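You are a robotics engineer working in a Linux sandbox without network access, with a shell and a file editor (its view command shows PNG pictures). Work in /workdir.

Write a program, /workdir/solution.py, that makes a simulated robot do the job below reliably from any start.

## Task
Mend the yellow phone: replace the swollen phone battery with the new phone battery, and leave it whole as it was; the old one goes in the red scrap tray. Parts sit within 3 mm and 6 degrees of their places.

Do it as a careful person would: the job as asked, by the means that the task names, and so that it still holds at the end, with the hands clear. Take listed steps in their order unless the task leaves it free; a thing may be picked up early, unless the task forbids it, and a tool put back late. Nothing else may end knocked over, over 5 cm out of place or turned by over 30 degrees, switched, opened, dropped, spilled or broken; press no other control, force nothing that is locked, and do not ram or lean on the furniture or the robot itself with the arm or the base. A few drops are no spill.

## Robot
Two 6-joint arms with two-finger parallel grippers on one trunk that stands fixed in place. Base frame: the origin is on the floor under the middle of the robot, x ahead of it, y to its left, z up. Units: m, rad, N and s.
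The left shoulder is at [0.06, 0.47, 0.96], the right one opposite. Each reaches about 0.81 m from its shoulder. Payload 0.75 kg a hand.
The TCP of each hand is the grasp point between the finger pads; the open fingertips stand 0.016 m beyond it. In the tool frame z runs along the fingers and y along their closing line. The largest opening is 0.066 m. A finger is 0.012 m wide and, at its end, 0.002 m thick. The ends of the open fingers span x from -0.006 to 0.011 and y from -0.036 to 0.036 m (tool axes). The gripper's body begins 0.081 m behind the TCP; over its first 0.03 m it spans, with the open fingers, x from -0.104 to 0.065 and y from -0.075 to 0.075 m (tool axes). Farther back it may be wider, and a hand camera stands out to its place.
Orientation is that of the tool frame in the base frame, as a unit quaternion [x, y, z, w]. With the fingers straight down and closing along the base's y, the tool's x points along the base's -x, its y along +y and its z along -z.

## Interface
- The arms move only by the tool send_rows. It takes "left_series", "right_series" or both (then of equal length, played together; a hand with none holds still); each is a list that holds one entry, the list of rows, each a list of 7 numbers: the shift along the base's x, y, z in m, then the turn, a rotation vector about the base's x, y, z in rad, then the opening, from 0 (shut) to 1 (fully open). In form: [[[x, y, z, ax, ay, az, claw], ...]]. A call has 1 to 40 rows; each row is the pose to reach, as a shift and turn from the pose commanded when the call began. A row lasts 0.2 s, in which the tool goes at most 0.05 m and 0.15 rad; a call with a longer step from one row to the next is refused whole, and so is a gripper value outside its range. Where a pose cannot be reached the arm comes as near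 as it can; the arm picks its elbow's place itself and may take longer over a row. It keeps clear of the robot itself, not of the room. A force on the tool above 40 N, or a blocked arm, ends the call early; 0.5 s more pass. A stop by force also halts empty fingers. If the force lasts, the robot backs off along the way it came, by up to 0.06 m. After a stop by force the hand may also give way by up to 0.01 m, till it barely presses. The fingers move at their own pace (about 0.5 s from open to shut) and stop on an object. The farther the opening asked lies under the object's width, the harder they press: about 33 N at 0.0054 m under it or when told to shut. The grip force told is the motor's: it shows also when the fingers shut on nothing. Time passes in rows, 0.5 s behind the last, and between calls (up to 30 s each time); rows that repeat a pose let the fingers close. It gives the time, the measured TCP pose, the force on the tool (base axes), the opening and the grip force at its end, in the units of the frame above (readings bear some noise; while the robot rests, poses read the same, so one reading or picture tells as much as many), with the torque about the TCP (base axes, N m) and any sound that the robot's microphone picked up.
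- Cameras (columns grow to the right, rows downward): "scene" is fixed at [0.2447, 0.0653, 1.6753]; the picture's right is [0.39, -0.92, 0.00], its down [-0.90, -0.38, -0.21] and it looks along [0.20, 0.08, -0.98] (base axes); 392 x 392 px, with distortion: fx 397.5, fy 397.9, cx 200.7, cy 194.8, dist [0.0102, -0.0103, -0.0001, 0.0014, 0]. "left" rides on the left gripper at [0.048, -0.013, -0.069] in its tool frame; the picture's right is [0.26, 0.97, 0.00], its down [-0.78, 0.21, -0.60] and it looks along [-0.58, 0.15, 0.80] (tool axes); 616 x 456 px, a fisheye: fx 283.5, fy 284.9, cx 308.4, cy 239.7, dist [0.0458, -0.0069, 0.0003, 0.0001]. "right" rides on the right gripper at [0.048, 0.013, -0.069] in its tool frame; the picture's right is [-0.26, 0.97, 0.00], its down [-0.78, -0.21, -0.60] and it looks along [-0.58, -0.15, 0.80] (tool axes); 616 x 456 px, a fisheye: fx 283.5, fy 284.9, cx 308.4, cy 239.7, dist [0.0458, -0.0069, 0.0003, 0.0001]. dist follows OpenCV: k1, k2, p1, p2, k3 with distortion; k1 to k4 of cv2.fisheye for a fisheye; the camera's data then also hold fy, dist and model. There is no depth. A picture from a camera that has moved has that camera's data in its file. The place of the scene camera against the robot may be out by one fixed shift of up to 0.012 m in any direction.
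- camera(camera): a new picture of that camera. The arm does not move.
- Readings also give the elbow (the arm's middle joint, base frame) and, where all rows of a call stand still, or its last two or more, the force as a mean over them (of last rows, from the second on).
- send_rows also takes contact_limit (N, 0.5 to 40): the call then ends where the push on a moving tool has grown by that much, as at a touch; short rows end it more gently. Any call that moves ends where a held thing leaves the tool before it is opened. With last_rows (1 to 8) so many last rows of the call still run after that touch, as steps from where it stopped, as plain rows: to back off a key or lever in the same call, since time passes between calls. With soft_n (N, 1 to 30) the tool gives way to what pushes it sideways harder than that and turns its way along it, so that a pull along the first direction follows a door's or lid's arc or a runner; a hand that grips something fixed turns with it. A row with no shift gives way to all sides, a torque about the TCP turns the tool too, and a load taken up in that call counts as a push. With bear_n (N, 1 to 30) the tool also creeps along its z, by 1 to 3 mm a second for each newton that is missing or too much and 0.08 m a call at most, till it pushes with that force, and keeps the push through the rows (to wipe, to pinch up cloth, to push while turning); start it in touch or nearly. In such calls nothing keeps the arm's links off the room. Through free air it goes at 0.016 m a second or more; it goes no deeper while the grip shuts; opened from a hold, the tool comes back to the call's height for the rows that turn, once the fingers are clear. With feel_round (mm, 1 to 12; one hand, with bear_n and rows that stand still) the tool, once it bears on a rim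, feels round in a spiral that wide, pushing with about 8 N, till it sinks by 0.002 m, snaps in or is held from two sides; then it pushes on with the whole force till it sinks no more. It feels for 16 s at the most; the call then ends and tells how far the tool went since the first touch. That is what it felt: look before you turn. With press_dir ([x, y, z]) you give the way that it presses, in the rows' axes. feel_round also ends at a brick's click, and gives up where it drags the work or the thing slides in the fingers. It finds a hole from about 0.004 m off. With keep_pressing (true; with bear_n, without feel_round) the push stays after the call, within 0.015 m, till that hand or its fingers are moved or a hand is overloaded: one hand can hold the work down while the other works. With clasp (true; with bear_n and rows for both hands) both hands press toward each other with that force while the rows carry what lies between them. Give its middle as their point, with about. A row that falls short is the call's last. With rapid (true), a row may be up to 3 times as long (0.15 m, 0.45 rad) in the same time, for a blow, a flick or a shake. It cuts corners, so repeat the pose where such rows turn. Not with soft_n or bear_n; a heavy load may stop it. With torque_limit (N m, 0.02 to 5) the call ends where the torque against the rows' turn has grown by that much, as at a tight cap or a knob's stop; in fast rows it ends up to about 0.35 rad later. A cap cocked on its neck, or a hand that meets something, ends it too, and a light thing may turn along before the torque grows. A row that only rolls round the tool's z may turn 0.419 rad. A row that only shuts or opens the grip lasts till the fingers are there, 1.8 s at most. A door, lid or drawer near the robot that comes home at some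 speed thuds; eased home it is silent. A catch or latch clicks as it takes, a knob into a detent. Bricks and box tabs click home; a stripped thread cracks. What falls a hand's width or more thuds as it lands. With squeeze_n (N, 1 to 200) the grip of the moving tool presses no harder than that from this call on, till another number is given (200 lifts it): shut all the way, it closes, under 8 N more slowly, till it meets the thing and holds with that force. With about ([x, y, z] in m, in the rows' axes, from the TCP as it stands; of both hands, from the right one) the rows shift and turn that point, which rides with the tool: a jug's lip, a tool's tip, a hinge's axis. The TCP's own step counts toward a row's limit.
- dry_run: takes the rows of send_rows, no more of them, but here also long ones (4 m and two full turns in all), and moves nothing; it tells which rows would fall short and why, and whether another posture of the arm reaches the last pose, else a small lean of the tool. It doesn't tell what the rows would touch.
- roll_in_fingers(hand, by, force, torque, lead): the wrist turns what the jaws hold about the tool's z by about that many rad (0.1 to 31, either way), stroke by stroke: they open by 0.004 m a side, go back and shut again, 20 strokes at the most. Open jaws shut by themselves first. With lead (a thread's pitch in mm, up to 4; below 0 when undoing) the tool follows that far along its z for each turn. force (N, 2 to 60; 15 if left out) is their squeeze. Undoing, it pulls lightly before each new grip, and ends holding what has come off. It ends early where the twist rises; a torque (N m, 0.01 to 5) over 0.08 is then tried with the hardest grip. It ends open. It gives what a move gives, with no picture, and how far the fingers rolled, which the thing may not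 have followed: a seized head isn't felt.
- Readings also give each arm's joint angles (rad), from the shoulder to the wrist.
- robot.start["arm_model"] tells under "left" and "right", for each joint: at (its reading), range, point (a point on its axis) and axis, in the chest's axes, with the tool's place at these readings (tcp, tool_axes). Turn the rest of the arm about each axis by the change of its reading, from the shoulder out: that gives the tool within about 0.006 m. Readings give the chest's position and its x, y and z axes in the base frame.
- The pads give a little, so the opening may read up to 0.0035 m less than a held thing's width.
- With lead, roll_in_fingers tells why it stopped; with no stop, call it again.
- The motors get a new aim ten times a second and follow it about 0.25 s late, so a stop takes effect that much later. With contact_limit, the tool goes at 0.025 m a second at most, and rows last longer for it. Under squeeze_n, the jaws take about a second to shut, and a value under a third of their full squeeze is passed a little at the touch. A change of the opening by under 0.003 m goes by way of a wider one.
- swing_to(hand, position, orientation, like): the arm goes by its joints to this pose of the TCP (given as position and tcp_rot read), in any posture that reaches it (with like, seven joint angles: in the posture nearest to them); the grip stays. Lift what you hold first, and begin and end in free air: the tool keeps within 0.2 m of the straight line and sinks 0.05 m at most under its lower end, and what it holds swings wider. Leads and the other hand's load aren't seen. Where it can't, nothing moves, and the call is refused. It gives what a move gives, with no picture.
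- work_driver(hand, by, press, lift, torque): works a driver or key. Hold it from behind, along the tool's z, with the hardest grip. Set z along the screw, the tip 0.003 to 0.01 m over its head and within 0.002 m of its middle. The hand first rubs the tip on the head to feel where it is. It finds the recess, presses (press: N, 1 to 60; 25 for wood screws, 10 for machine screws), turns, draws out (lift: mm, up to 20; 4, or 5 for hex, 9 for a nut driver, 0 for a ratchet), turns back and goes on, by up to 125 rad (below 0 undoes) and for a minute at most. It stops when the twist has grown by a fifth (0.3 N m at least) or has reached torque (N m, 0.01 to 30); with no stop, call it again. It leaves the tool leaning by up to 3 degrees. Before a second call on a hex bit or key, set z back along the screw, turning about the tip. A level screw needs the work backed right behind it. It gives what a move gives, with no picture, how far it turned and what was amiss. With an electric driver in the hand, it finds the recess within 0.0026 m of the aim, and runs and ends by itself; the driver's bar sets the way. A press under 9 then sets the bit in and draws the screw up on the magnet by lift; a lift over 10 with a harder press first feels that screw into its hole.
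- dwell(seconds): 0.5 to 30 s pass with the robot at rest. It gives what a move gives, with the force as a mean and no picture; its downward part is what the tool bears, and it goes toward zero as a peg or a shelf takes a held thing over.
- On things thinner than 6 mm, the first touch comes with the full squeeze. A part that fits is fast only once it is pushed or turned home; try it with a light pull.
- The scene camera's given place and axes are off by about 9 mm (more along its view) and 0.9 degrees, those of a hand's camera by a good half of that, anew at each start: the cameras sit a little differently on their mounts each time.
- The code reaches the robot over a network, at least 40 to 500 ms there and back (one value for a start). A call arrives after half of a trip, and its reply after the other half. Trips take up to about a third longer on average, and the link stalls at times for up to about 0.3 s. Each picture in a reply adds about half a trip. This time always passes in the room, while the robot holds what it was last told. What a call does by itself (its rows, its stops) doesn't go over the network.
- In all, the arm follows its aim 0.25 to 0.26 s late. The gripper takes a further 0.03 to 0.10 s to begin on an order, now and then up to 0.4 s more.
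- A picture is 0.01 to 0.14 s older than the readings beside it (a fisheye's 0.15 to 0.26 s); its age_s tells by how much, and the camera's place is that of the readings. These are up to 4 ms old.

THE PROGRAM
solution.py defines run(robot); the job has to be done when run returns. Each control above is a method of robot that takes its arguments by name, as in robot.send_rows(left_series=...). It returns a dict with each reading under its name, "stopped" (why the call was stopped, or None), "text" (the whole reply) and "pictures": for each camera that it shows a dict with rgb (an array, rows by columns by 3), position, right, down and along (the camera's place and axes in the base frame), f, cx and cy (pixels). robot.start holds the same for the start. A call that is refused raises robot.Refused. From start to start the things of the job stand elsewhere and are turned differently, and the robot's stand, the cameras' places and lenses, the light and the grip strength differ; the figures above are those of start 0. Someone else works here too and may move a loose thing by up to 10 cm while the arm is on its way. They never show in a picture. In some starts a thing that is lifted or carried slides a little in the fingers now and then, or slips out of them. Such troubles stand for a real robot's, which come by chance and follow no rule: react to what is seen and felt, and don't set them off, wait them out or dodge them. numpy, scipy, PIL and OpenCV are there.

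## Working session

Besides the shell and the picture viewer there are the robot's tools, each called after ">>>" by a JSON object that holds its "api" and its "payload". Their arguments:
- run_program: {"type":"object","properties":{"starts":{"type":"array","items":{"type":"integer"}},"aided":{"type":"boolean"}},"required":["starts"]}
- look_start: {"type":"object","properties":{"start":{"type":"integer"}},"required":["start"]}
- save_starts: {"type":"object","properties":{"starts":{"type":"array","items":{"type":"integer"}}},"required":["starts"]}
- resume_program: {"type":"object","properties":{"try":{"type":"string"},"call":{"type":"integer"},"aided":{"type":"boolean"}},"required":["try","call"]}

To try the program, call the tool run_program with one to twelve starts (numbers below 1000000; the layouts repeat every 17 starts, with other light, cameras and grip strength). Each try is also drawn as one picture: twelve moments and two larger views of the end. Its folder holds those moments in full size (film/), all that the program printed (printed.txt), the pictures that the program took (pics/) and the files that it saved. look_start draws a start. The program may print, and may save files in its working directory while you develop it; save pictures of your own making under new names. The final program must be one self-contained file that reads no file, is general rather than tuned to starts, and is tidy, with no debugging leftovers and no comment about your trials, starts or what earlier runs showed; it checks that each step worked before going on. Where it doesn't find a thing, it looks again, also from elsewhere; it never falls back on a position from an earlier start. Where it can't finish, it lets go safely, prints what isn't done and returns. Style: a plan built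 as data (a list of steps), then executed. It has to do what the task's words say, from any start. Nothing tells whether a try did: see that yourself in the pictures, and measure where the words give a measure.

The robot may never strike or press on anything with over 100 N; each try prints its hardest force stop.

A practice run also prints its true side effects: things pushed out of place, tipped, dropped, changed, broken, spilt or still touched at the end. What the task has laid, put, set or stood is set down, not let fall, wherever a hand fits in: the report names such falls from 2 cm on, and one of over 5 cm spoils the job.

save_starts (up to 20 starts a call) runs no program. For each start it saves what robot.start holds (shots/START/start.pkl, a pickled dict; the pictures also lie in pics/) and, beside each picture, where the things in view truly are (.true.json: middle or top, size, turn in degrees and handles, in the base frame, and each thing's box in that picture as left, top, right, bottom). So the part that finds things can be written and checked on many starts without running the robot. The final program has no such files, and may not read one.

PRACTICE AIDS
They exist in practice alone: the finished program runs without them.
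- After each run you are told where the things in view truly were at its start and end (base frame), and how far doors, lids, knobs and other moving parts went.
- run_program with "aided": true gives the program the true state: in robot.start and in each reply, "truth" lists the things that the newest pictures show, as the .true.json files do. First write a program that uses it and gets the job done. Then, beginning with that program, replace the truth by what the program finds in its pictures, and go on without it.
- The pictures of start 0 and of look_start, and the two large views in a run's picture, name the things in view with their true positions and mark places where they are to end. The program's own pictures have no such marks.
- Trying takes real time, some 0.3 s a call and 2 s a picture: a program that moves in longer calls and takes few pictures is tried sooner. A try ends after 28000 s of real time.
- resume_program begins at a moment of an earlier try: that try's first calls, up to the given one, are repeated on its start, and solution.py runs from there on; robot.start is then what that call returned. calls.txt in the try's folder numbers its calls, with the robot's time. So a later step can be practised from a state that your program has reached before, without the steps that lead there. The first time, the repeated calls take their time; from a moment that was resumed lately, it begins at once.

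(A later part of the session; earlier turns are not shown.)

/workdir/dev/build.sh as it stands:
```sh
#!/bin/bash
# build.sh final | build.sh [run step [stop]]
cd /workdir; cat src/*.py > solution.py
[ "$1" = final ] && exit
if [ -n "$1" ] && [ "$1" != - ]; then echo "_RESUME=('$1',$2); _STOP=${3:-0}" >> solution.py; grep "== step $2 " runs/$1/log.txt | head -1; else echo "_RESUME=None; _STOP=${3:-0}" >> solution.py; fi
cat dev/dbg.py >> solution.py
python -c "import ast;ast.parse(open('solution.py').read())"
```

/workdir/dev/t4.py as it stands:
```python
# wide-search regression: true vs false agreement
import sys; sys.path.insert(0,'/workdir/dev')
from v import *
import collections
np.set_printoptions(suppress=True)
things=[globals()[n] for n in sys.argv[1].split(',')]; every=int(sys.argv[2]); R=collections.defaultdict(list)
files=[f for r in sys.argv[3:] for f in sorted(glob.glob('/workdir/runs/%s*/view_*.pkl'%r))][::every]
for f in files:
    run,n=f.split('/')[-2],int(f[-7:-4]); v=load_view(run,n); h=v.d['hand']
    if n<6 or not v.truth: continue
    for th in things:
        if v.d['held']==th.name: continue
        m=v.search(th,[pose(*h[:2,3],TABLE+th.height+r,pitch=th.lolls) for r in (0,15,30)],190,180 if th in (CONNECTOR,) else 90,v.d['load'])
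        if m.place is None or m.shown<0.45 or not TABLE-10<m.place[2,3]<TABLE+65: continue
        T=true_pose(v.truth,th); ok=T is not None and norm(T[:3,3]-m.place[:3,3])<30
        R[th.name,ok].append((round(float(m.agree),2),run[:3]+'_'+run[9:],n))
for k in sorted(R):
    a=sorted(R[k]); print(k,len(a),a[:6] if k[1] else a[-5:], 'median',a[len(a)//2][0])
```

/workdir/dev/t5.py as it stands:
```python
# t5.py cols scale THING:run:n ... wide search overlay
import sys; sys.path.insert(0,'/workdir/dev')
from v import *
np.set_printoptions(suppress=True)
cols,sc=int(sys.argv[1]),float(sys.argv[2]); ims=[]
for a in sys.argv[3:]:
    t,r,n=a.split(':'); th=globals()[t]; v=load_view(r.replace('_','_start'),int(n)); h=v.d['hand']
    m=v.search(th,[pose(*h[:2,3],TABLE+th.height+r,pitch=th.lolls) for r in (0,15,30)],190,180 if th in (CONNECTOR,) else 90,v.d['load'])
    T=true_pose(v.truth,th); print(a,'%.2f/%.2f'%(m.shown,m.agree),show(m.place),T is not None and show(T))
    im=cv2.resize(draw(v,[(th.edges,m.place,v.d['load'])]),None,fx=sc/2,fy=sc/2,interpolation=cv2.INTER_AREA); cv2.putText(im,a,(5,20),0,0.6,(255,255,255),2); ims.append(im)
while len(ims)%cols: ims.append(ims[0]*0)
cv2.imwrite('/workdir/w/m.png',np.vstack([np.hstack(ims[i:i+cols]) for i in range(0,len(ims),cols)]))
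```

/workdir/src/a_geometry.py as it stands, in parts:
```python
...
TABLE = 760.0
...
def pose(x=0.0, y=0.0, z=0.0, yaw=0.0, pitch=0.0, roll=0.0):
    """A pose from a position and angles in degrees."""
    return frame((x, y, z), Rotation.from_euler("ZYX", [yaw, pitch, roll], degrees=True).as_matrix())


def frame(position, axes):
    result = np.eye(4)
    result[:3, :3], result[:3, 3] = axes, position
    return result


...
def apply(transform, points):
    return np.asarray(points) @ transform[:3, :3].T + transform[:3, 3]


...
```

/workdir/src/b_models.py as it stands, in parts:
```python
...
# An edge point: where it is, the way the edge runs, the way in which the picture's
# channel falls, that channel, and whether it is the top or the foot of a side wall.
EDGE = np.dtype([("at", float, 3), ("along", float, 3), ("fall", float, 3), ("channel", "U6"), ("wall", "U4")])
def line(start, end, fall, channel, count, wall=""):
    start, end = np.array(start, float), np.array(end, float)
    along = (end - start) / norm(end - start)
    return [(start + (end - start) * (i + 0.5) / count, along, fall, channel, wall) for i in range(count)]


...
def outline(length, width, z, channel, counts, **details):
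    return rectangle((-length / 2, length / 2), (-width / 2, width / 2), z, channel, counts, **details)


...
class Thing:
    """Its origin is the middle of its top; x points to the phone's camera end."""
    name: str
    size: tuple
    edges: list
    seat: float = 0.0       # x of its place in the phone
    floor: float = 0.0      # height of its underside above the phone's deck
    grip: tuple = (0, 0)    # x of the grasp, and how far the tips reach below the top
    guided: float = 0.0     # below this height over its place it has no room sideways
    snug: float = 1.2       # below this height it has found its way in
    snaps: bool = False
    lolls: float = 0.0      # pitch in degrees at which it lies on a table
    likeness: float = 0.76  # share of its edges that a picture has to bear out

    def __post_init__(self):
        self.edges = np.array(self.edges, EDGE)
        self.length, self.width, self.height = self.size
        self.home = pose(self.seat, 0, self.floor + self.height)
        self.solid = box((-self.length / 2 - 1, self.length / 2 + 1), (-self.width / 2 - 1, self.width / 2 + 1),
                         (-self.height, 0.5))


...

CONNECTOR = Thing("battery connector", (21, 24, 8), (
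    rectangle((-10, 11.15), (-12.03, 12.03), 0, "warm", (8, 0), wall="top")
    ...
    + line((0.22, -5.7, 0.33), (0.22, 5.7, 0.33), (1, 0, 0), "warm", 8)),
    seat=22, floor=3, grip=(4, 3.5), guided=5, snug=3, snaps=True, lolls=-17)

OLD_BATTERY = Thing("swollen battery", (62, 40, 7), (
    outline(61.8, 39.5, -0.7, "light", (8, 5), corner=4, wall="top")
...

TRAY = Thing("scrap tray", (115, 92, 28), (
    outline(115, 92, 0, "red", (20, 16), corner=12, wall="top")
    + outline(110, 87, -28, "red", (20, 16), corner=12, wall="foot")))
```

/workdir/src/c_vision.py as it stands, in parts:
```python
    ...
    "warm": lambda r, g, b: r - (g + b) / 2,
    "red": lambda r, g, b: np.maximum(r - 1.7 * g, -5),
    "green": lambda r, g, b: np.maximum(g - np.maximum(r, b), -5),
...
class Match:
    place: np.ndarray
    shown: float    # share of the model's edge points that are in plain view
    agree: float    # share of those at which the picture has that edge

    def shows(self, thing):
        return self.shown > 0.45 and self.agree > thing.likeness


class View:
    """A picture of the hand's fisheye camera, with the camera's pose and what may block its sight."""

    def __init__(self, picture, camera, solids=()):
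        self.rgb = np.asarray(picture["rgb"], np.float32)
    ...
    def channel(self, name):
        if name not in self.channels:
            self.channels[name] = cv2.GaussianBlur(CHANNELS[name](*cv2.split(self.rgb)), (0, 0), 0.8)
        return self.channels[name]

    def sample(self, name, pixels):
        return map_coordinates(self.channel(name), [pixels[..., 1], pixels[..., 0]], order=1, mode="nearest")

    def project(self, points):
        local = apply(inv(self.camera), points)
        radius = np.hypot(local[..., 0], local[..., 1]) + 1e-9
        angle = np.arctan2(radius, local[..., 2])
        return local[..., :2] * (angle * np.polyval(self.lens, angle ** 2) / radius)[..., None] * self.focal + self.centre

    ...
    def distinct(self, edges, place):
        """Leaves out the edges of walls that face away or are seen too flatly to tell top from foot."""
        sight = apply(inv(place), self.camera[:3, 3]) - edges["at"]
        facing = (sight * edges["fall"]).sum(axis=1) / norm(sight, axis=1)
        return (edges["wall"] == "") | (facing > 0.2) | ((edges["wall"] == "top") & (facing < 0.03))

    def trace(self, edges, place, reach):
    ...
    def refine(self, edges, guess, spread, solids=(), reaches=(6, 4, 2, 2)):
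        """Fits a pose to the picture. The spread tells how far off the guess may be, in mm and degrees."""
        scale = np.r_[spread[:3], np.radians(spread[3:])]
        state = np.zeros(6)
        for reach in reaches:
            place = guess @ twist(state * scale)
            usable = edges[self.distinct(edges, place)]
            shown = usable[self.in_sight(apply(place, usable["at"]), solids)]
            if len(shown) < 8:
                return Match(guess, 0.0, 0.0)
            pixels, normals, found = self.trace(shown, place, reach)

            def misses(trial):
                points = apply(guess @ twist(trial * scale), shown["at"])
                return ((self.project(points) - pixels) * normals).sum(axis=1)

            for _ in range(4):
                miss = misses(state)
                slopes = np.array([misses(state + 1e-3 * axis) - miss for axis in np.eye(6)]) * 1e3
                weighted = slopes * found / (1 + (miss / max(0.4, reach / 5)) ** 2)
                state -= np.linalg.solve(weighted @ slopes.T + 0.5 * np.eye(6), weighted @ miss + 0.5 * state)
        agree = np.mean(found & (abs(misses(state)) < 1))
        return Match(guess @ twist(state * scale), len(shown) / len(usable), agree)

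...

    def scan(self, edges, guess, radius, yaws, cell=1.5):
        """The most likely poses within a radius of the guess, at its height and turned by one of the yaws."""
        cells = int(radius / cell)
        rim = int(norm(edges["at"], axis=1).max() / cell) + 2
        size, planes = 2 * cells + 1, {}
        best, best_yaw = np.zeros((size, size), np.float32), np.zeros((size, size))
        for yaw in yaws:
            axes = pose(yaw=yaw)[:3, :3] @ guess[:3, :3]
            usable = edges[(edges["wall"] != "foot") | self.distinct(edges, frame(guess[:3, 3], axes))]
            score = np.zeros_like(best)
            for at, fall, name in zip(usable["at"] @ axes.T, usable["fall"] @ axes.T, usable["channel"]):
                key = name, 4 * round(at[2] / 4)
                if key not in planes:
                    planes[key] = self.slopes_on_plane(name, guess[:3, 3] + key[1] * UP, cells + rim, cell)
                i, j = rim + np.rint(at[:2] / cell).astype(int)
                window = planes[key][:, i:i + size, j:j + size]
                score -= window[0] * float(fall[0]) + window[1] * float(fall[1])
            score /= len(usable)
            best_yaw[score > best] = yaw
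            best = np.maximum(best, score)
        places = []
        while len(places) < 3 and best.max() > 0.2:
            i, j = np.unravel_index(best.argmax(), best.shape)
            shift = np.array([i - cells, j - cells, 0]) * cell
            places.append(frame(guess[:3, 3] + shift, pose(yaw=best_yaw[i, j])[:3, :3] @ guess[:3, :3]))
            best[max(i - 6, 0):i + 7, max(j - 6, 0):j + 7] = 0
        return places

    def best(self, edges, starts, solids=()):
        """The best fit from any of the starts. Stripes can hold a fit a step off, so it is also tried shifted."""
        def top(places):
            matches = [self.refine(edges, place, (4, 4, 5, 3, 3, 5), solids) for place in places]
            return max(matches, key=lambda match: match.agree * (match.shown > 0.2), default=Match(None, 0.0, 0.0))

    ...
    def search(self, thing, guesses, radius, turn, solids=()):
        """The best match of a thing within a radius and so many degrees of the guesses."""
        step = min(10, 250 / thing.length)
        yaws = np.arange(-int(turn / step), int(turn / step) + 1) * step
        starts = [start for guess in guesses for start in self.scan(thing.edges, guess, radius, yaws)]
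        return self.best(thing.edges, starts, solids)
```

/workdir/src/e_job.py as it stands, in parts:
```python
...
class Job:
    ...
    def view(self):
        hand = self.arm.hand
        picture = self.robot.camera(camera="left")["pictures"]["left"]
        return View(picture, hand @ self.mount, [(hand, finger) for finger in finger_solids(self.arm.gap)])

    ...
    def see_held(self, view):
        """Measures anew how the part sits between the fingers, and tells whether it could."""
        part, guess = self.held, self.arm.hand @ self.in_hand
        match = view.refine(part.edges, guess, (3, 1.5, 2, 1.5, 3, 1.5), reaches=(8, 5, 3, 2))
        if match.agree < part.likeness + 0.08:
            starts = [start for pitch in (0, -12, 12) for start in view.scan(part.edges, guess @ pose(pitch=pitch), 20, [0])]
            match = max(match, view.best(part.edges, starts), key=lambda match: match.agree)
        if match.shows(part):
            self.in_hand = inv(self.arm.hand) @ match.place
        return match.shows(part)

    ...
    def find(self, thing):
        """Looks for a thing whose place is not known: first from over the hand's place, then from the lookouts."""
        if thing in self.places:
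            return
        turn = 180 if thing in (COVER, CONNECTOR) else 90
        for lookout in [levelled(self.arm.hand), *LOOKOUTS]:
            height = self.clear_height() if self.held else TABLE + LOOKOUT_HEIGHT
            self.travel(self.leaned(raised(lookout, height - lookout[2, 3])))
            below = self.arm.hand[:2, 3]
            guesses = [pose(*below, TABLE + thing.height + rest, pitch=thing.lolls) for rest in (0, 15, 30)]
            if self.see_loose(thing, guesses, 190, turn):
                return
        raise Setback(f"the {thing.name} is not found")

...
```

View /workdir/w/m.png

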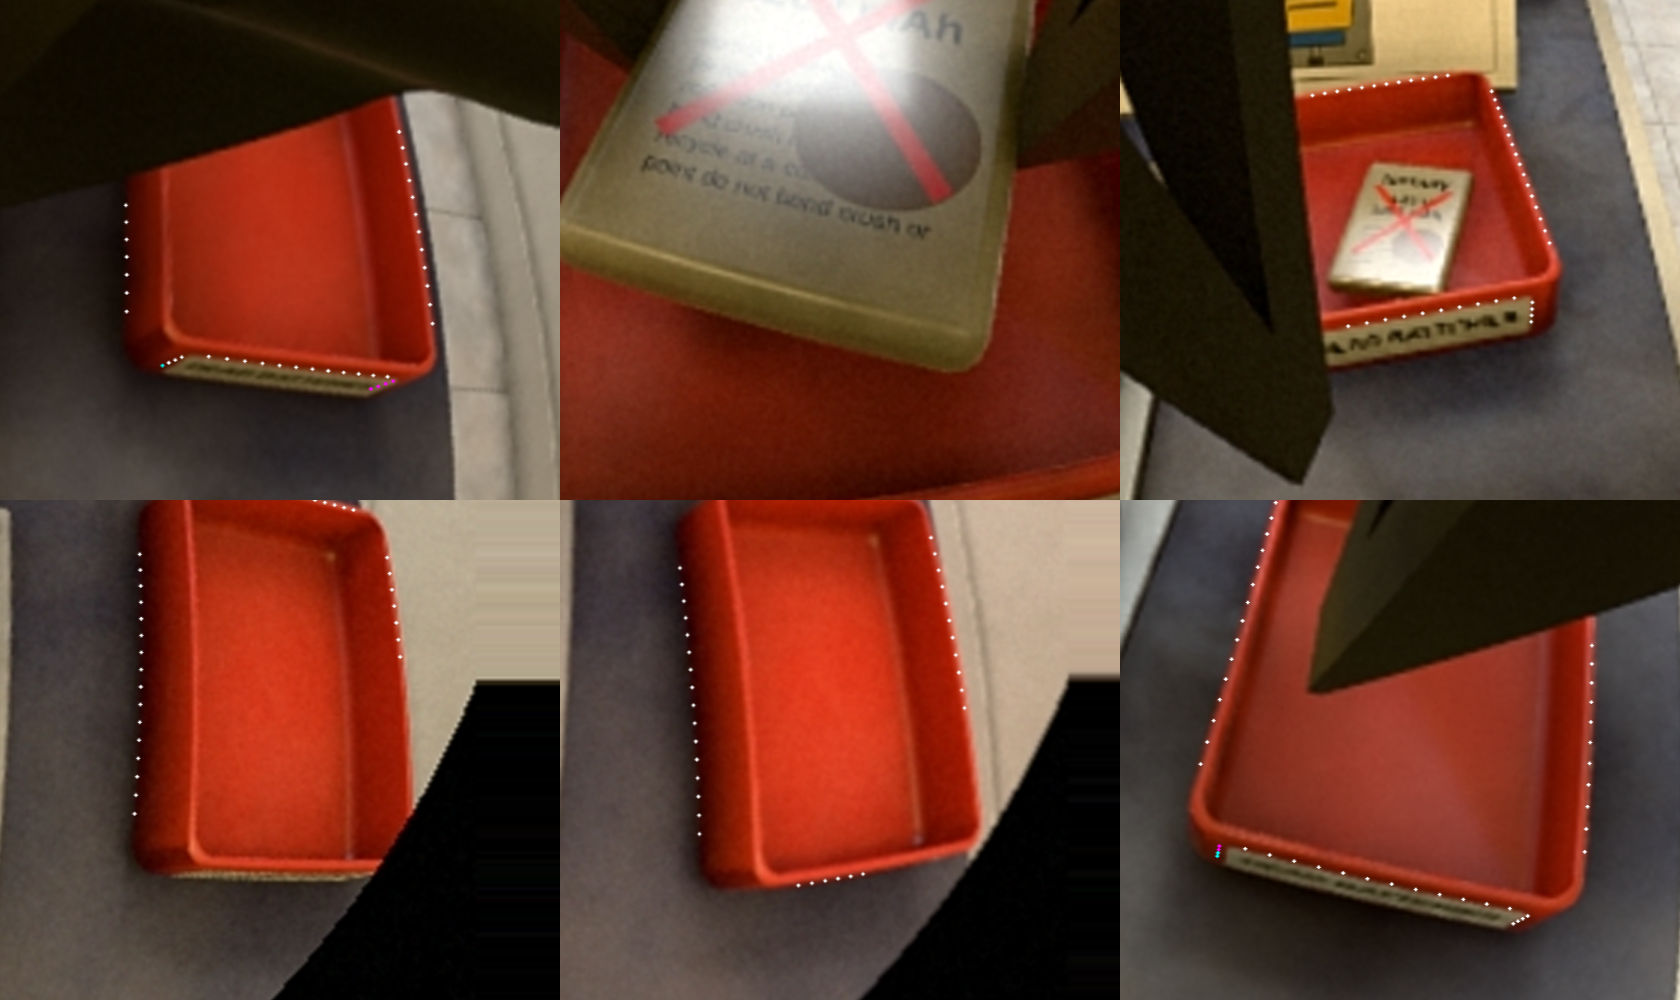

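```bash
cd /workdir; python - <<'EOF'
p='src/b_models.py'; s=open(p).read()
a=s.index('TRAY = Thing')
s=s[:a]+'''TRAY = Thing("scrap tray", (115, 92, 28), (
    outline(115, 92, 0, "red", (16, 14), corner=12, wall="brim")
    + outline(110, 87, -28, "red", (16, 0), corner=12, wall="foot")
    + line((-57.3, -33, -6.1), (-57.3, 33, -6.1), (-1, 0, 0), "red", 14, wall="foot")))


'''
a=s.index('CONNECTOR = Thing'); b=s.index('OLD_BATTERY = Thing')
s=s[:a]+s[a:b].replace('"warm"','"orange"')+s[b:]
s=s.replace('''# channel falls, that channel, and whether it is the top or the foot of a side wall.''','''# channel falls, and that channel. On a side wall it is the "foot", the "top", or a "brim",
# a top that shows only against what lies behind it.''')
open(p,'w').write(s)
p='src/c_vision.py'; s=open(p).read()
s=s.replace('''    "red": lambda''','''    "orange": lambda r, g, b: (r - (g + b) / 2) * cv2.dilate(np.float32((r > 1.3 * g + 15) & (r < 3.3 * g)), np.ones((13, 13))),
    "red": lambda''')
s=s.replace('''        return (edges["wall"] == "") | (facing > 0.2) | ((edges["wall"] == "top") & (facing < 0.03))
''','''        wall = edges["wall"]
        return (wall == "") | ((wall != "brim") & (facing > 0.2)) | ((wall != "foot") & (facing < 0.03))
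''')
s=s.replace('''            usable = edges[(edges["wall"] != "foot") | self.distinct(edges, frame(guess[:3, 3], axes))]
''','''            usable = edges[(edges["wall"] != "foot") | self.distinct(edges, frame(guess[:3, 3], axes))]
''')
s=s.replace('''        starts = [start for guess in guesses for start in self.scan(thing.edges, guess, radius, yaws)]
        return''','''        starts = [start for guess in guesses for start in self.scan(thing.edges, guess, radius, yaws)]
        starts.append(self.refine(thing.edges, guesses[0], (6, 6, 5, 3, 3, 3), solids, reaches=(16, 10, 6, 3)).place)
        return''')
open(p,'w').write(s)
p='src/e_job.py'; s=open(p).read()
s=s.replace('''            guesses = [pose(*below, TABLE + thing.height + rest, pitch=thing.lolls) for rest in (0, 15, 30)]
''','''            guesses = [pose(*below, TABLE + thing.height + rest, pitch=pitch)
                       for rest in (0, 15, 30) for pitch in {thing.lolls, 0}]
''')
open(p,'w').write(s)
EOF
sed -i 's/pitch=th.lolls) for r in (0,15,30)\]/pitch=q) for r in (0,15,30) for q in {th.lolls,0}]/' dev/t4.py dev/t5.py
sed -i "s/'red'/'orange'/g" dev/c1.py; python dev/c1.py | tail -22
(python dev/t4.py TRAY 2 022 > w/a.txt &  python dev/t4.py CONNECTOR 2 022 > w/b.txt; wait); cat w/a.txt w/b.txt
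```

```text
[11.15 24.08  2.5   0.23 10.5   7.16 -0.02  0.36  0.  ] 0.2912910229239762
1.00 0.95 [-0.1 -0.   0.2] [ 0.1 -0.5  0.4]
1.00 0.98 [ 0.1 -0.  -0.1] [-0.  -0.5  0.6]
1.00 1.00 [-0.2 -0.1  0.3] [ 0.1 -0.2  0.2]
1.00 1.00 [ 0.1 -0.1 -0.1] [0.2 0.1 0.2]
1.00 0.98 [-0.1 -0.   0.1] [-0.2 -0.6  1.1]
1.00 0.95 [ 0.  -0.1 -0.1] [-0.  -0.6  0.7]
1.00 0.98 [ 0.3 -0.  -0.2] [-0.1 -0.5  0.9]
1.00 1.00 [ 0.  -0.  -0.2] [0.2 0.2 0.3]
1.00 1.00 [-0.1  0.  -0.3] [0.2 0.2 0.3]
1.00 1.00 [-0.1 -0.1  0.4] [-0.  -0.4 -0.1]
1.00 1.00 [ 0.1  0.  -0. ] [-0.  -0.6 -0.1]
1.00 1.00 [ 0.2  0.  -0.4] [0.1 0.1 0.2]
1.00 0.95 [ 0.1 -0.  -0. ] [ 0.1 -0.6  0.8]
94 0.8095238095238095 0.9705882352941176 [-6.3 -0.   4.2] [0.2 0.7 0.5]
220 0.7619047619047619 0.96875 [-4.8 -0.1  5.7] [-0.   4.6  1.7]
230 0.7619047619047619 0.96875 [-5.  -0.1  6. ] [-0.3  4.2  1.6]
234 0.7619047619047619 0.96875 [-5.  -0.1  6. ] [-0.3  4.4  1.6]
203 1.0 1.0 [506.8 218.  766.8] [  1.  -16.1  -0.4] [-12.8  78.1 -24.7] [  0.6 -16.1  -0.4]
206 1.0 1.0 [507.2 218.4 766.9] [  0.8 -16.1  -0.7] [-12.4  78.5 -24.5] [  0.4 -16.1  -0.7]
239 1.0 1.0 [520.6 139.8 792.9] [-1.5  1.4  0.6] [-0.5  0.4  1.5] [-1.6  1.4  0.6]
282 1.0 0.9761904761904762 [520.6 140.1 793.5] [-1.5 -1.7  0.9] [ 0.3 -0.   2.1] [-1.8 -1.7  0.9]
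('scrap tray', np.False_) 19 [(0.37, '022_0', 460), (0.38, '022_0', 54), (0.79, '022_5', 100), (0.8, '022_5', 11), (0.93, '022_5', 24)] median 0.0
('scrap tray', np.True_) 25 [(0.23, '022_0', 329), (0.26, '022_0', 488), (0.62, '022_9', 291), (0.8, '022_5', 139), (0.82, '022_5', 133), (0.91, '022_5', 126)] median 1.0
('battery connector', False) 69 [(0.74, '022_0', 329), (0.74, '022_5', 11), (0.78, '022_0', 380), (0.81, '022_0', 337), (0.92, '022_0', 125)] median 0.61
('battery connector', np.True_) 31 [(0.76, '022_9', 255), (0.79, '022_9', 275), (0.81, '022_9', 43), (0.91, '022_5', 57), (0.92, '022_0', 242), (0.95, '022_2', 41)] median 1.0
```

```bash
cd /workdir; python dev/t5.py 3 0.85 TRAY:022_5:24 TRAY:022_5:11 TRAY:022_5:100 CONNECTOR:022_0:125 CONNECTOR:022_0:337 CONNECTOR:022_5:11
```

```text
TRAY:022_5:24 0.47/0.93 [567.7 108.4 787.9] [-84.5   0.   -0.1] [585.  57. 788.] [6. 0. 0.]
TRAY:022_5:11 0.50/0.80 [568.6 106.1 788. ] [-84.1   0.   -0.3] [585.  57. 788.] [6. 0. 0.]
TRAY:022_5:100 0.65/0.79 [573.   86.3 822.8] [-84.9   1.4  -0.1] [585.  57. 788.] [6. 0. 0.]
CONNECTOR:022_0:125 0.50/0.92 [507.   47.9 763.5] [97.9  0.5  0.5] [504.8 265.  766.8] [ -1. -17.   0.]
CONNECTOR:022_0:337 0.76/0.81 [643.  105.5 798.3] [-9.5 -3.  -3.3] False
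CONNECTOR:022_5:11 1.00/0.74 [600.1  33.  771.7] [-77.9  -0.4   6.1] False
```

View /workdir/w/m.png

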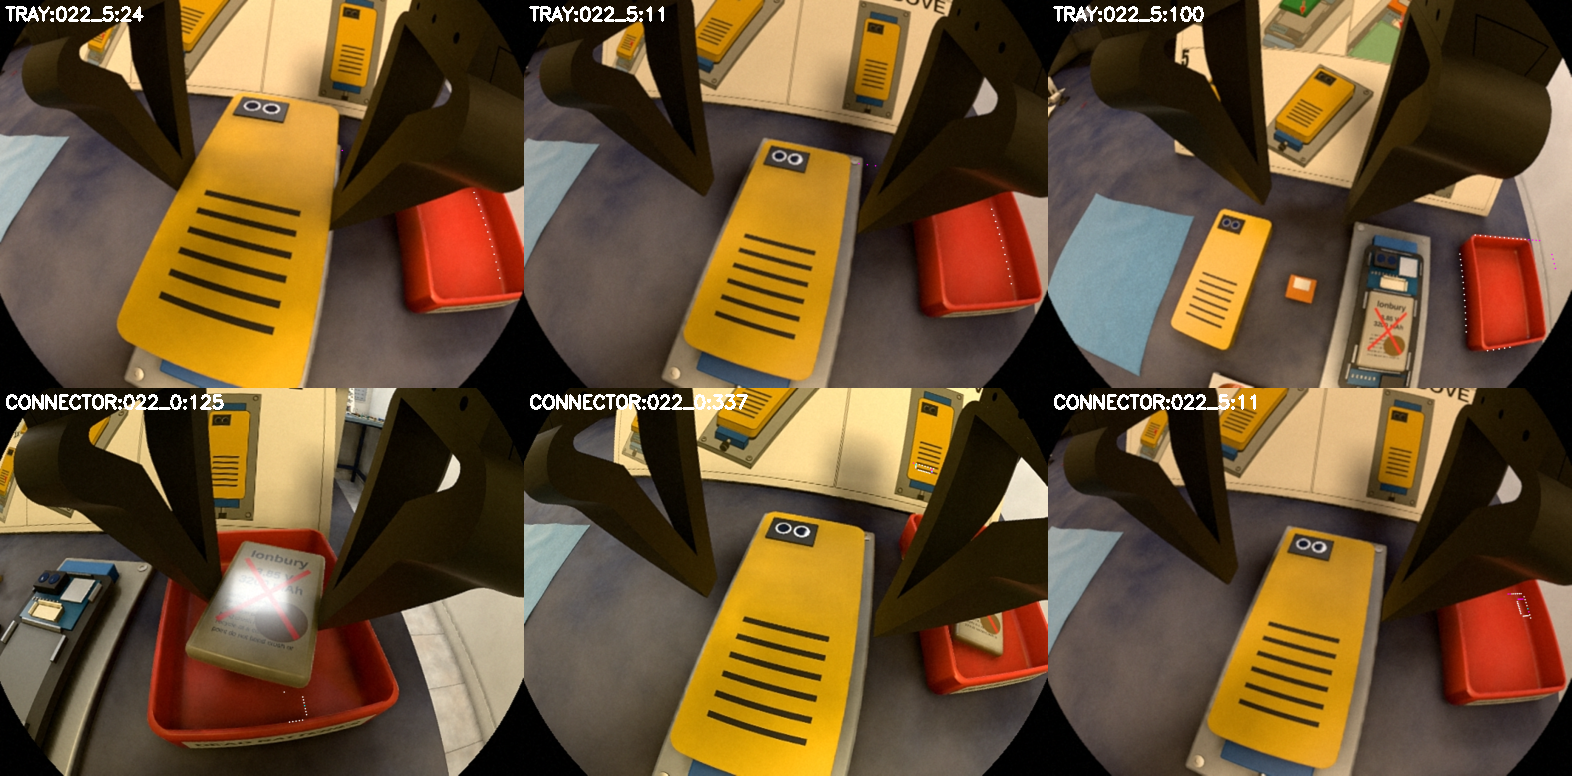

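```bash
cd /workdir; python - <<'EOF'
p='src/b_models.py'; s=open(p).read()
s=s.replace('"orange"','"warm"')
s=s.replace('''    likeness: float = 0.76  # share of its edges that a picture has to bear out
''','''    likeness: float = 0.76  # share of its edges that a picture has to bear out
    colour: str = ""        # channel in which the rear of its top stands out, where edges alone could mislead
''').replace("snaps=True, lolls=-17",'snaps=True, lolls=-17, colour="orange"')
open(p,'w').write(s)
p='src/c_vision.py'; s=open(p).read()
a=s.index('    "orange"'); b=s.index('    "red"')
s=s[:a]+'''    "orange": lambda r, g, b: np.minimum(r - 1.45 * g, 3.3 * g - r),
'''+s[b:]
s=s.replace('''    agree: float    # share of those at which the picture has that edge

    def shows(self, thing):
        return self.shown > 0.45 and self.agree > thing.likeness
''','''    agree: float    # share of those at which the picture has that edge
    count: int      # their number

    @property
    def support(self):
        return (self.agree - 0.5) * self.count ** 0.5

    def shows(self, thing):
        return self.shown > 0.45 and self.count >= 24 and self.agree > thing.likeness
''')
s=s.replace("return Match(guess, 0.0, 0.0)","return Match(guess, 0.0, 0.0, 8)").replace("len(shown) / len(usable), agree)","len(shown) / len(usable), agree, len(shown))")
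s=s.replace("return max(matches, key=lambda match: match.agree * (match.shown > 0.2), default=Match(None, 0.0, 0.0))","return max(matches, key=lambda match: match.support, default=Match(None, 0.0, 0.0, 0))")
s=s.replace("def scan(self, edges, guess, radius, yaws, cell=1.5):","def scan(self, edges, guess, radius, yaws, count=3, cell=1.5):").replace("len(places) < 3 and","len(places) < count and")
s=s.replace('''        starts = [start for guess in guesses for start in self.scan(thing.edges, guess, radius, yaws)]
''','''        starts = [start for guess in guesses for start in self.scan(thing.edges, guess, radius, yaws, 12 if thing.colour else 4)]
        if thing.colour:
            rear = [(-thing.length / 4, y * thing.width, 0) for y in (-0.3, -0.15, 0, 0.15, 0.3)]
            starts = [start for start in starts if self.sample(thing.colour, self.project(apply(start, rear))).min() > 0]
''')
open(p,'w').write(s)
p='src/e_job.py'; s=open(p).read()
s=s.replace("for rest in (0, 15, 30) for pitch","for rest in ([0] if thing is TRAY else [0, 15, 30]) for pitch")
s=s.replace("match = max(match, view.best(part.edges, starts), key=lambda match: match.agree)","match = max(match, view.best(part.edges, starts), key=lambda match: match.support)")
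open(p,'w').write(s)
EOF
sed -i 's/for r in (0,15,30) for q/for r in ((0,) if th is TRAY else (0,15,30)) for q/' dev/t4.py dev/t5.py; sed -i 's/m.shown<0.45 or/m.shown<0.45 or m.count<24 or/' dev/t4.py
(python dev/t4.py TRAY,OLD_BATTERY 2 022 > w/a.txt &  python dev/t4.py CONNECTOR 2 022 > w/b.txt; wait); cat w/a.txt w/b.txt; dev/build.sh
```

```text
('scrap tray', np.False_) 15 [(0.0, '022_9', 299), (0.31, '022_0', 387), (0.37, '022_0', 460), (0.38, '022_0', 54), (0.58, '022_5', 100)] median 0.0
('scrap tray', np.True_) 21 [(0.8, '022_5', 139), (0.91, '022_5', 126), (0.92, '022_0', 148), (0.95, '022_5', 85), (0.98, '022_9', 136), (1.0, '022_0', 103)] median 1.0
('swollen battery', False) 29 [(0.35, '022_9', 149), (0.36, '022_0', 13), (0.37, '022_0', 420), (0.37, '022_0', 460), (0.38, '022_5', 24)] median 0.28
('swollen battery', np.True_) 48 [(0.36, '022_9', 43), (0.7, '022_5', 106), (0.83, '022_0', 148), (0.89, '022_5', 85), (0.89, '022_9', 72), (0.9, '022_9', 136)] median 0.98
('battery connector', False) 58 [(0.67, '022_5', 133), (0.71, '022_5', 24), (0.76, '022_5', 11), (0.77, '022_0', 329), (0.77, '022_0', 380)] median 0.39
('battery connector', np.True_) 29 [(0.79, '022_9', 255), (0.94, '022_9', 250), (0.97, '022_0', 242), (0.98, '022_9', 43), (1.0, '022_0', 43), (1.0, '022_0', 72)] median 1.0
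```

```bash
cd /workdir; sed -i 's/lolls=-17, colour/lolls=-17, likeness=0.8, colour/' src/b_models.py; dev/build.sh
```

```text
(no output)
```

>>> {"api": "run_program", "payload": {"starts": [2,3,4,5,6,7,8,10], "aided": true}}

```text
start 2: the program ran to its end; ended at 589 s after 291 calls; force stops 0; side effects: none; picture: runs/023_start2/film.png
truly, at the start (base frame, m): new phone battery middle [0.377, -0.011, 0.778], turned -87.0 degrees; phone back cover middle [0.495, 0.138, 0.787], turned -90.0 degrees; red scrap tray top [0.541, 0.004, 0.764], turned -93.0 degrees; battery rest middle [0.377, -0.011, 0.767], turned -87.0 degrees; red scrap tray middle [0.541, 0.004, 0.774], turned -93.0 degrees; microfibre cloth middle [0.447, 0.432, 0.761], its own corners [[0.547, 0.352, 0.761], [0.528, 0.528, 0.761], [0.352, 0.51, 0.761], [0.371, 0.334, 0.761]], 100% lying open
truly, at the end (base frame, m): new phone battery middle [0.377, -0.011, 0.778], turned -87.0 degrees; charging coil plate middle [0.395, 0.239, 0.764], turned -89.0 degrees; phone back cover middle [0.495, 0.287, 0.767], turned -89.0 degrees; swollen phone battery middle [0.534, 0.007, 0.767], turned -119.0 degrees; red scrap tray top [0.542, 0.01, 0.764], turned -96.0 degrees; battery rest middle [0.377, -0.011, 0.767], turned -87.0 degrees; red scrap tray middle [0.542, 0.01, 0.774], turned -96.0 degrees; microfibre cloth middle [0.447, 0.432, 0.761], its own corners [[0.547, 0.352, 0.761], [0.528, 0.528, 0.761], [0.352, 0.51, 0.761], [0.371, 0.334, 0.761]], 100% lying open
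fit the new battery: the new battery is not found
fit the new battery: the new battery is not found
fit the new battery: the new battery is not found
fit the new battery: the new battery is not found
fit the new battery: the new battery is not found
fit the new battery: the new battery is not found
Not done: fit the new battery; plug in the battery connector; fit the charging coil plate; snap on the back cover; take the hand away

start 3: the program ran to its end; ended at 430 s after 303 calls; force stops 0; side effects: none; picture: runs/023_start3/film.png
truly, at the start (base frame, m): new phone battery middle [0.377, 0.029, 0.778], turned -91.0 degrees; phone back cover middle [0.495, 0.138, 0.787], turned -90.0 degrees; red scrap tray top [0.548, 0.031, 0.764], turned -78.0 degrees; battery rest middle [0.377, 0.029, 0.767], turned -91.0 degrees; microfibre cloth middle [0.447, 0.432, 0.761], its own corners [[0.547, 0.352, 0.761], [0.528, 0.528, 0.761], [0.352, 0.51, 0.761], [0.371, 0.334, 0.761]], 100% lying open; red scrap tray middle [0.548, 0.031, 0.774], turned -78.0 degrees; phone repair leaflet middle [0.739, 0.201, 0.893], turned -88.0 degrees
truly, at the end (base frame, m): phone back cover middle [0.495, 0.138, 0.787], turned -90.0 degrees; swollen phone battery middle [0.541, 0.031, 0.767], turned -100.0 degrees; red scrap tray top [0.548, 0.033, 0.764], turned -78.0 degrees; red scrap tray middle [0.548, 0.033, 0.774], turned -78.0 degrees; battery rest middle [0.377, 0.029, 0.767], turned -91.0 degrees; phone repair leaflet middle [0.739, 0.201, 0.893], turned -88.0 degrees; microfibre cloth middle [0.447, 0.432, 0.761], its own corners [[0.547, 0.352, 0.761], [0.528, 0.528, 0.761], [0.352, 0.51, 0.761], [0.371, 0.334, 0.761]], 100% lying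 open
put the swollen battery in the scrap tray: the scrap tray is not where it should be
The battery is replaced and the phone is closed.

start 4: the program ran to its end; ended at 203 s after 128 calls; force stops 0; side effects: none; picture: runs/023_start4/film.png
truly, at the start (base frame, m): new phone battery middle [0.386, -0.003, 0.778], turned -101.0 degrees; phone back cover middle [0.495, 0.138, 0.787], turned -90.0 degrees; red scrap tray top [0.525, 0.007, 0.764], turned -90.0 degrees; battery rest middle [0.386, -0.003, 0.767], turned -101.0 degrees; microfibre cloth middle [0.447, 0.432, 0.761], its own corners [[0.548, 0.352, 0.761], [0.529, 0.528, 0.761], [0.352, 0.51, 0.761], [0.371, 0.334, 0.761]], 100% lying open; red scrap tray middle [0.525, 0.007, 0.774], turned -90.0 degrees
truly, at the end (base frame, m): new phone battery middle [0.386, -0.003, 0.778], turned -101.0 degrees; charging coil plate middle [0.398, 0.239, 0.764], turned -90.0 degrees; battery connector middle [0.506, 0.216, 0.763], turned -91.0 degrees; phone back cover middle [0.498, 0.287, 0.767], turned -91.0 degrees; swollen phone battery middle [0.484, 0.138, 0.783], turned -90.0 degrees; red scrap tray top [0.525, 0.007, 0.764], turned -90.0 degrees; phone repair leaflet middle [0.728, 0.181, 0.893], turned -94.0 degrees; battery rest middle [0.386, -0.003, 0.767], turned -101.0 degrees; red scrap tray middle [0.525, 0.007, 0.774], turned -90.0 degrees; microfibre cloth middle [0.447, 0.432, 0.761], its own corners [[0.548, 0.352, 0.761], [0.529, 0.528, 0.761], [0.352, 0.51, 0.761], [0.371, 0.334, 0.761]], 100% lying open
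take off the back cover: the part slipped out of the fingers
put the swollen battery in the scrap tray: out of reach
put the swollen battery in the scrap tray: out of reach
put the swollen battery in the scrap tray: out of reach
put the swollen battery in the scrap tray: out of reach
put the swollen battery in the scrap tray: out of reach
put the swollen battery in the scrap tray: out of reach
Not done: put the swollen battery in the scrap tray; fit the new battery; plug in the battery connector; fit the charging coil plate; snap on the back cover; take the hand away

start 5: the program ran to its end; ended at 547 s after 319 calls; force stops 0; side effects: none; picture: runs/023_start5/film.png
truly, at the start (base frame, m): new phone battery middle [0.435, 0.058, 0.778], turned -92.0 degrees; phone back cover middle [0.545, 0.188, 0.787], turned -90.0 degrees; red scrap tray top [0.585, 0.057, 0.764], turned -84.0 degrees; battery rest middle [0.435, 0.058, 0.767], turned -92.0 degrees; red scrap tray middle [0.585, 0.057, 0.774], turned -84.0 degrees; microfibre cloth middle [0.497, 0.482, 0.761], its own corners [[0.598, 0.402, 0.761], [0.579, 0.578, 0.761], [0.402, 0.56, 0.761], [0.421, 0.384, 0.761]], 100% lying open
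truly, at the end (base frame, m): phone back cover middle [0.545, 0.188, 0.787], turned -90.0 degrees; swollen phone battery middle [0.581, 0.058, 0.767], turned -106.0 degrees; red scrap tray top [0.585, 0.058, 0.764], turned -85.0 degrees; red scrap tray middle [0.585, 0.058, 0.774], turned -85.0 degrees; battery rest middle [0.435, 0.058, 0.767], turned -92.0 degrees; phone repair leaflet middle [0.776, 0.273, 0.893], turned -89.0 degrees; microfibre cloth middle [0.497, 0.482, 0.761], its own corners [[0.598, 0.402, 0.761], [0.579, 0.578, 0.761], [0.402, 0.56, 0.761], [0.421, 0.384, 0.761]], 100% lying open
The battery is replaced and the phone is closed.

start 6: the program ran to its end; ended at 393 s after 228 calls; force stops 0; side effects: none; picture: runs/023_start6/film.png
truly, at the start (base frame, m): new phone battery middle [0.408, -0.015, 0.778], turned -79.0 degrees; phone back cover middle [0.495, 0.138, 0.787], turned -90.0 degrees; red scrap tray top [0.54, 0.009, 0.764], turned -91.0 degrees; battery rest middle [0.408, -0.015, 0.767], turned -79.0 degrees; red scrap tray middle [0.54, 0.009, 0.774], turned -91.0 degrees; microfibre cloth middle [0.447, 0.432, 0.761], its own corners [[0.548, 0.352, 0.761], [0.529, 0.528, 0.761], [0.352, 0.51, 0.761], [0.371, 0.334, 0.761]], 100% lying open; phone repair leaflet middle [0.753, 0.214, 0.893], turned -94.0 degrees
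truly, at the end (base frame, m): new phone battery middle [0.408, -0.015, 0.778], turned -79.0 degrees; charging coil plate middle [0.39, 0.231, 0.764], turned -90.0 degrees; battery connector middle [0.501, 0.214, 0.763], turned -91.0 degrees; phone back cover middle [0.487, 0.288, 0.767], turned -91.0 degrees; swollen phone battery middle [0.368, 0.293, 0.763], turned -91.0 degrees; red scrap tray top [0.54, 0.016, 0.764], turned -91.0 degrees; microfibre cloth middle [0.447, 0.432, 0.761], its own corners [[0.548, 0.352, 0.761], [0.529, 0.528, 0.761], [0.352, 0.51, 0.761], [0.371, 0.334, 0.761]], 100% lying open; battery rest middle [0.408, -0.015, 0.767], turned -79.0 degrees; red scrap tray middle [0.54, 0.016, 0.774], turned -91.0 degrees; phone repair leaflet middle [0.753, 0.214, 0.893], turned -94.0 degrees
put the swollen battery in the scrap tray: nothing is felt under the swollen battery
put the swollen battery in the scrap tray: nothing is felt under the swollen battery
put the swollen battery in the scrap tray: nothing is felt under the swollen battery
put the swollen battery in the scrap tray: nothing is felt under the swollen battery
put the swollen battery in the scrap tray: nothing is felt under the swollen battery
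put the swollen battery in the scrap tray: nothing is felt under the swollen battery
Not done: put the swollen battery in the scrap tray; fit the new battery; plug in the battery connector; fit the charging coil plate; snap on the back cover; take the hand away

start 7: the program ran to its end; ended at 659 s after 464 calls; force stops 0; side effects: none; picture: runs/023_start7/film.png
truly, at the start (base frame, m): new phone battery middle [0.402, 0.023, 0.778], turned -96.0 degrees; phone back cover middle [0.495, 0.138, 0.787], turned -90.0 degrees; red scrap tray top [0.534, 0.015, 0.764], turned -97.0 degrees; microfibre cloth middle [0.447, 0.432, 0.761], its own corners [[0.548, 0.352, 0.761], [0.529, 0.528, 0.761], [0.352, 0.51, 0.761], [0.371, 0.334, 0.761]], 100% lying open; battery rest middle [0.402, 0.023, 0.767], turned -96.0 degrees; phone repair leaflet middle [0.728, 0.162, 0.893], turned -92.0 degrees; red scrap tray middle [0.534, 0.015, 0.774], turned -97.0 degrees
truly, at the end (base frame, m): new phone battery middle [0.484, 0.138, 0.783], turned -90.0 degrees; charging coil plate middle [0.404, 0.245, 0.764], turned -90.0 degrees; battery connector middle [0.517, 0.138, 0.787], turned -90.0 degrees; phone back cover middle [0.508, 0.284, 0.767], turned -91.0 degrees; swollen phone battery middle [0.529, 0.014, 0.767], turned -119.0 degrees; red scrap tray top [0.534, 0.015, 0.764], turned -97.0 degrees; phone repair leaflet middle [0.728, 0.162, 0.893], turned -92.0 degrees; red scrap tray middle [0.534, 0.015, 0.774], turned -97.0 degrees; battery rest middle [0.402, 0.023, 0.767], turned -96.0 degrees; microfibre cloth middle [0.447, 0.432, 0.761], its own corners [[0.548, 0.352, 0.761], [0.529, 0.528, 0.761], [0.352, 0.51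, 0.761], [0.371, 0.334, 0.761]], 100% lying open
put the swollen battery in the scrap tray: the scrap tray is not where it should be
put the swollen battery in the scrap tray: the scrap tray is not where it should be
plug in the battery connector: the battery connector does not sit right
plug in the battery connector: the battery connector does not sit right
plug in the battery connector: the battery connector does not sit right
plug in the battery connector: the battery connector does not sit right
plug in the battery connector: the battery connector does not sit right
plug in the battery connector: the battery connector does not sit right
Not done: plug in the battery connector; fit the charging coil plate; snap on the back cover; take the hand away

start 8: the program ran to its end; ended at 544 s after 371 calls; force stops 0; side effects: none; picture: runs/023_start8/film.png
truly, at the start (base frame, m): new phone battery middle [0.376, -0.011, 0.778], turned -75.0 degrees; phone back cover middle [0.495, 0.138, 0.787], turned -90.0 degrees; red scrap tray top [0.536, 0.004, 0.764], turned -100.0 degrees; battery rest middle [0.376, -0.011, 0.767], turned -75.0 degrees; red scrap tray middle [0.536, 0.004, 0.774], turned -100.0 degrees; microfibre cloth middle [0.447, 0.432, 0.761], its own corners [[0.548, 0.352, 0.761], [0.529, 0.528, 0.761], [0.352, 0.51, 0.761], [0.371, 0.334, 0.761]], 100% lying open; phone repair leaflet middle [0.728, 0.256, 0.893], turned -92.0 degrees
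truly, at the end (base frame, m): phone back cover middle [0.495, 0.138, 0.787], turned -90.0 degrees; swollen phone battery middle [0.531, 0.002, 0.767], turned -122.0 degrees; red scrap tray top [0.537, 0.005, 0.764], turned -100.0 degrees; red scrap tray middle [0.537, 0.005, 0.774], turned -100.0 degrees; phone repair leaflet middle [0.728, 0.256, 0.893], turned -92.0 degrees; battery rest middle [0.376, -0.011, 0.767], turned -75.0 degrees; microfibre cloth middle [0.447, 0.432, 0.761], its own corners [[0.548, 0.352, 0.761], [0.529, 0.528, 0.761], [0.352, 0.51, 0.761], [0.371, 0.334, 0.761]], 100% lying open; kitchen scale tare button middle [0.949, 0.156, 0.959], slid to -0.0 (shut 0.0, open 0.002)
truly, parts that move: kitchen scale tare button slides from 0 (shut) to 2 (open) mm: -0 at the start, -0 to -0 on the way, -0 at the end
fit the new battery: the new battery is not found
The battery is replaced and the phone is closed.

start 10: the program ran to its end; ended at 679 s after 479 calls; force stops 0; side effects: none; picture: runs/023_start10/film.png
truly, at the start (base frame, m): new phone battery middle [0.408, 0.034, 0.778], turned -77.0 degrees; phone back cover middle [0.495, 0.138, 0.787], turned -90.0 degrees; red scrap tray top [0.55, 0.029, 0.764], turned -89.0 degrees; battery rest middle [0.408, 0.034, 0.767], turned -77.0 degrees; microfibre cloth middle [0.447, 0.432, 0.761], its own corners [[0.548, 0.352, 0.761], [0.529, 0.528, 0.761], [0.352, 0.51, 0.761], [0.371, 0.334, 0.761]], 100% lying open; red scrap tray middle [0.55, 0.029, 0.774], turned -89.0 degrees
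truly, at the end (base frame, m): phone back cover middle [0.495, 0.138, 0.787], turned -90.0 degrees; swollen phone battery middle [0.544, 0.028, 0.767], turned -111.0 degrees; red scrap tray top [0.55, 0.029, 0.764], turned -89.0 degrees; red scrap tray middle [0.55, 0.029, 0.774], turned -89.0 degrees; battery rest middle [0.408, 0.034, 0.767], turned -77.0 degrees; phone repair leaflet middle [0.741, 0.163, 0.893], turned -94.0 degrees; microfibre cloth middle [0.447, 0.432, 0.761], its own corners [[0.548, 0.352, 0.761], [0.529, 0.528, 0.761], [0.352, 0.51, 0.761], [0.371, 0.334, 0.761]], 100% lying open
put the swollen battery in the scrap tray: the scrap tray is not where it should be
fit the new battery: the part slipped out of the fingers
fit the new battery: the fingers do not get round the new battery
plug in the battery connector: the battery connector does not sit right
plug in the battery connector: the battery connector does not sit right
The battery is replaced and the phone is closed.
```

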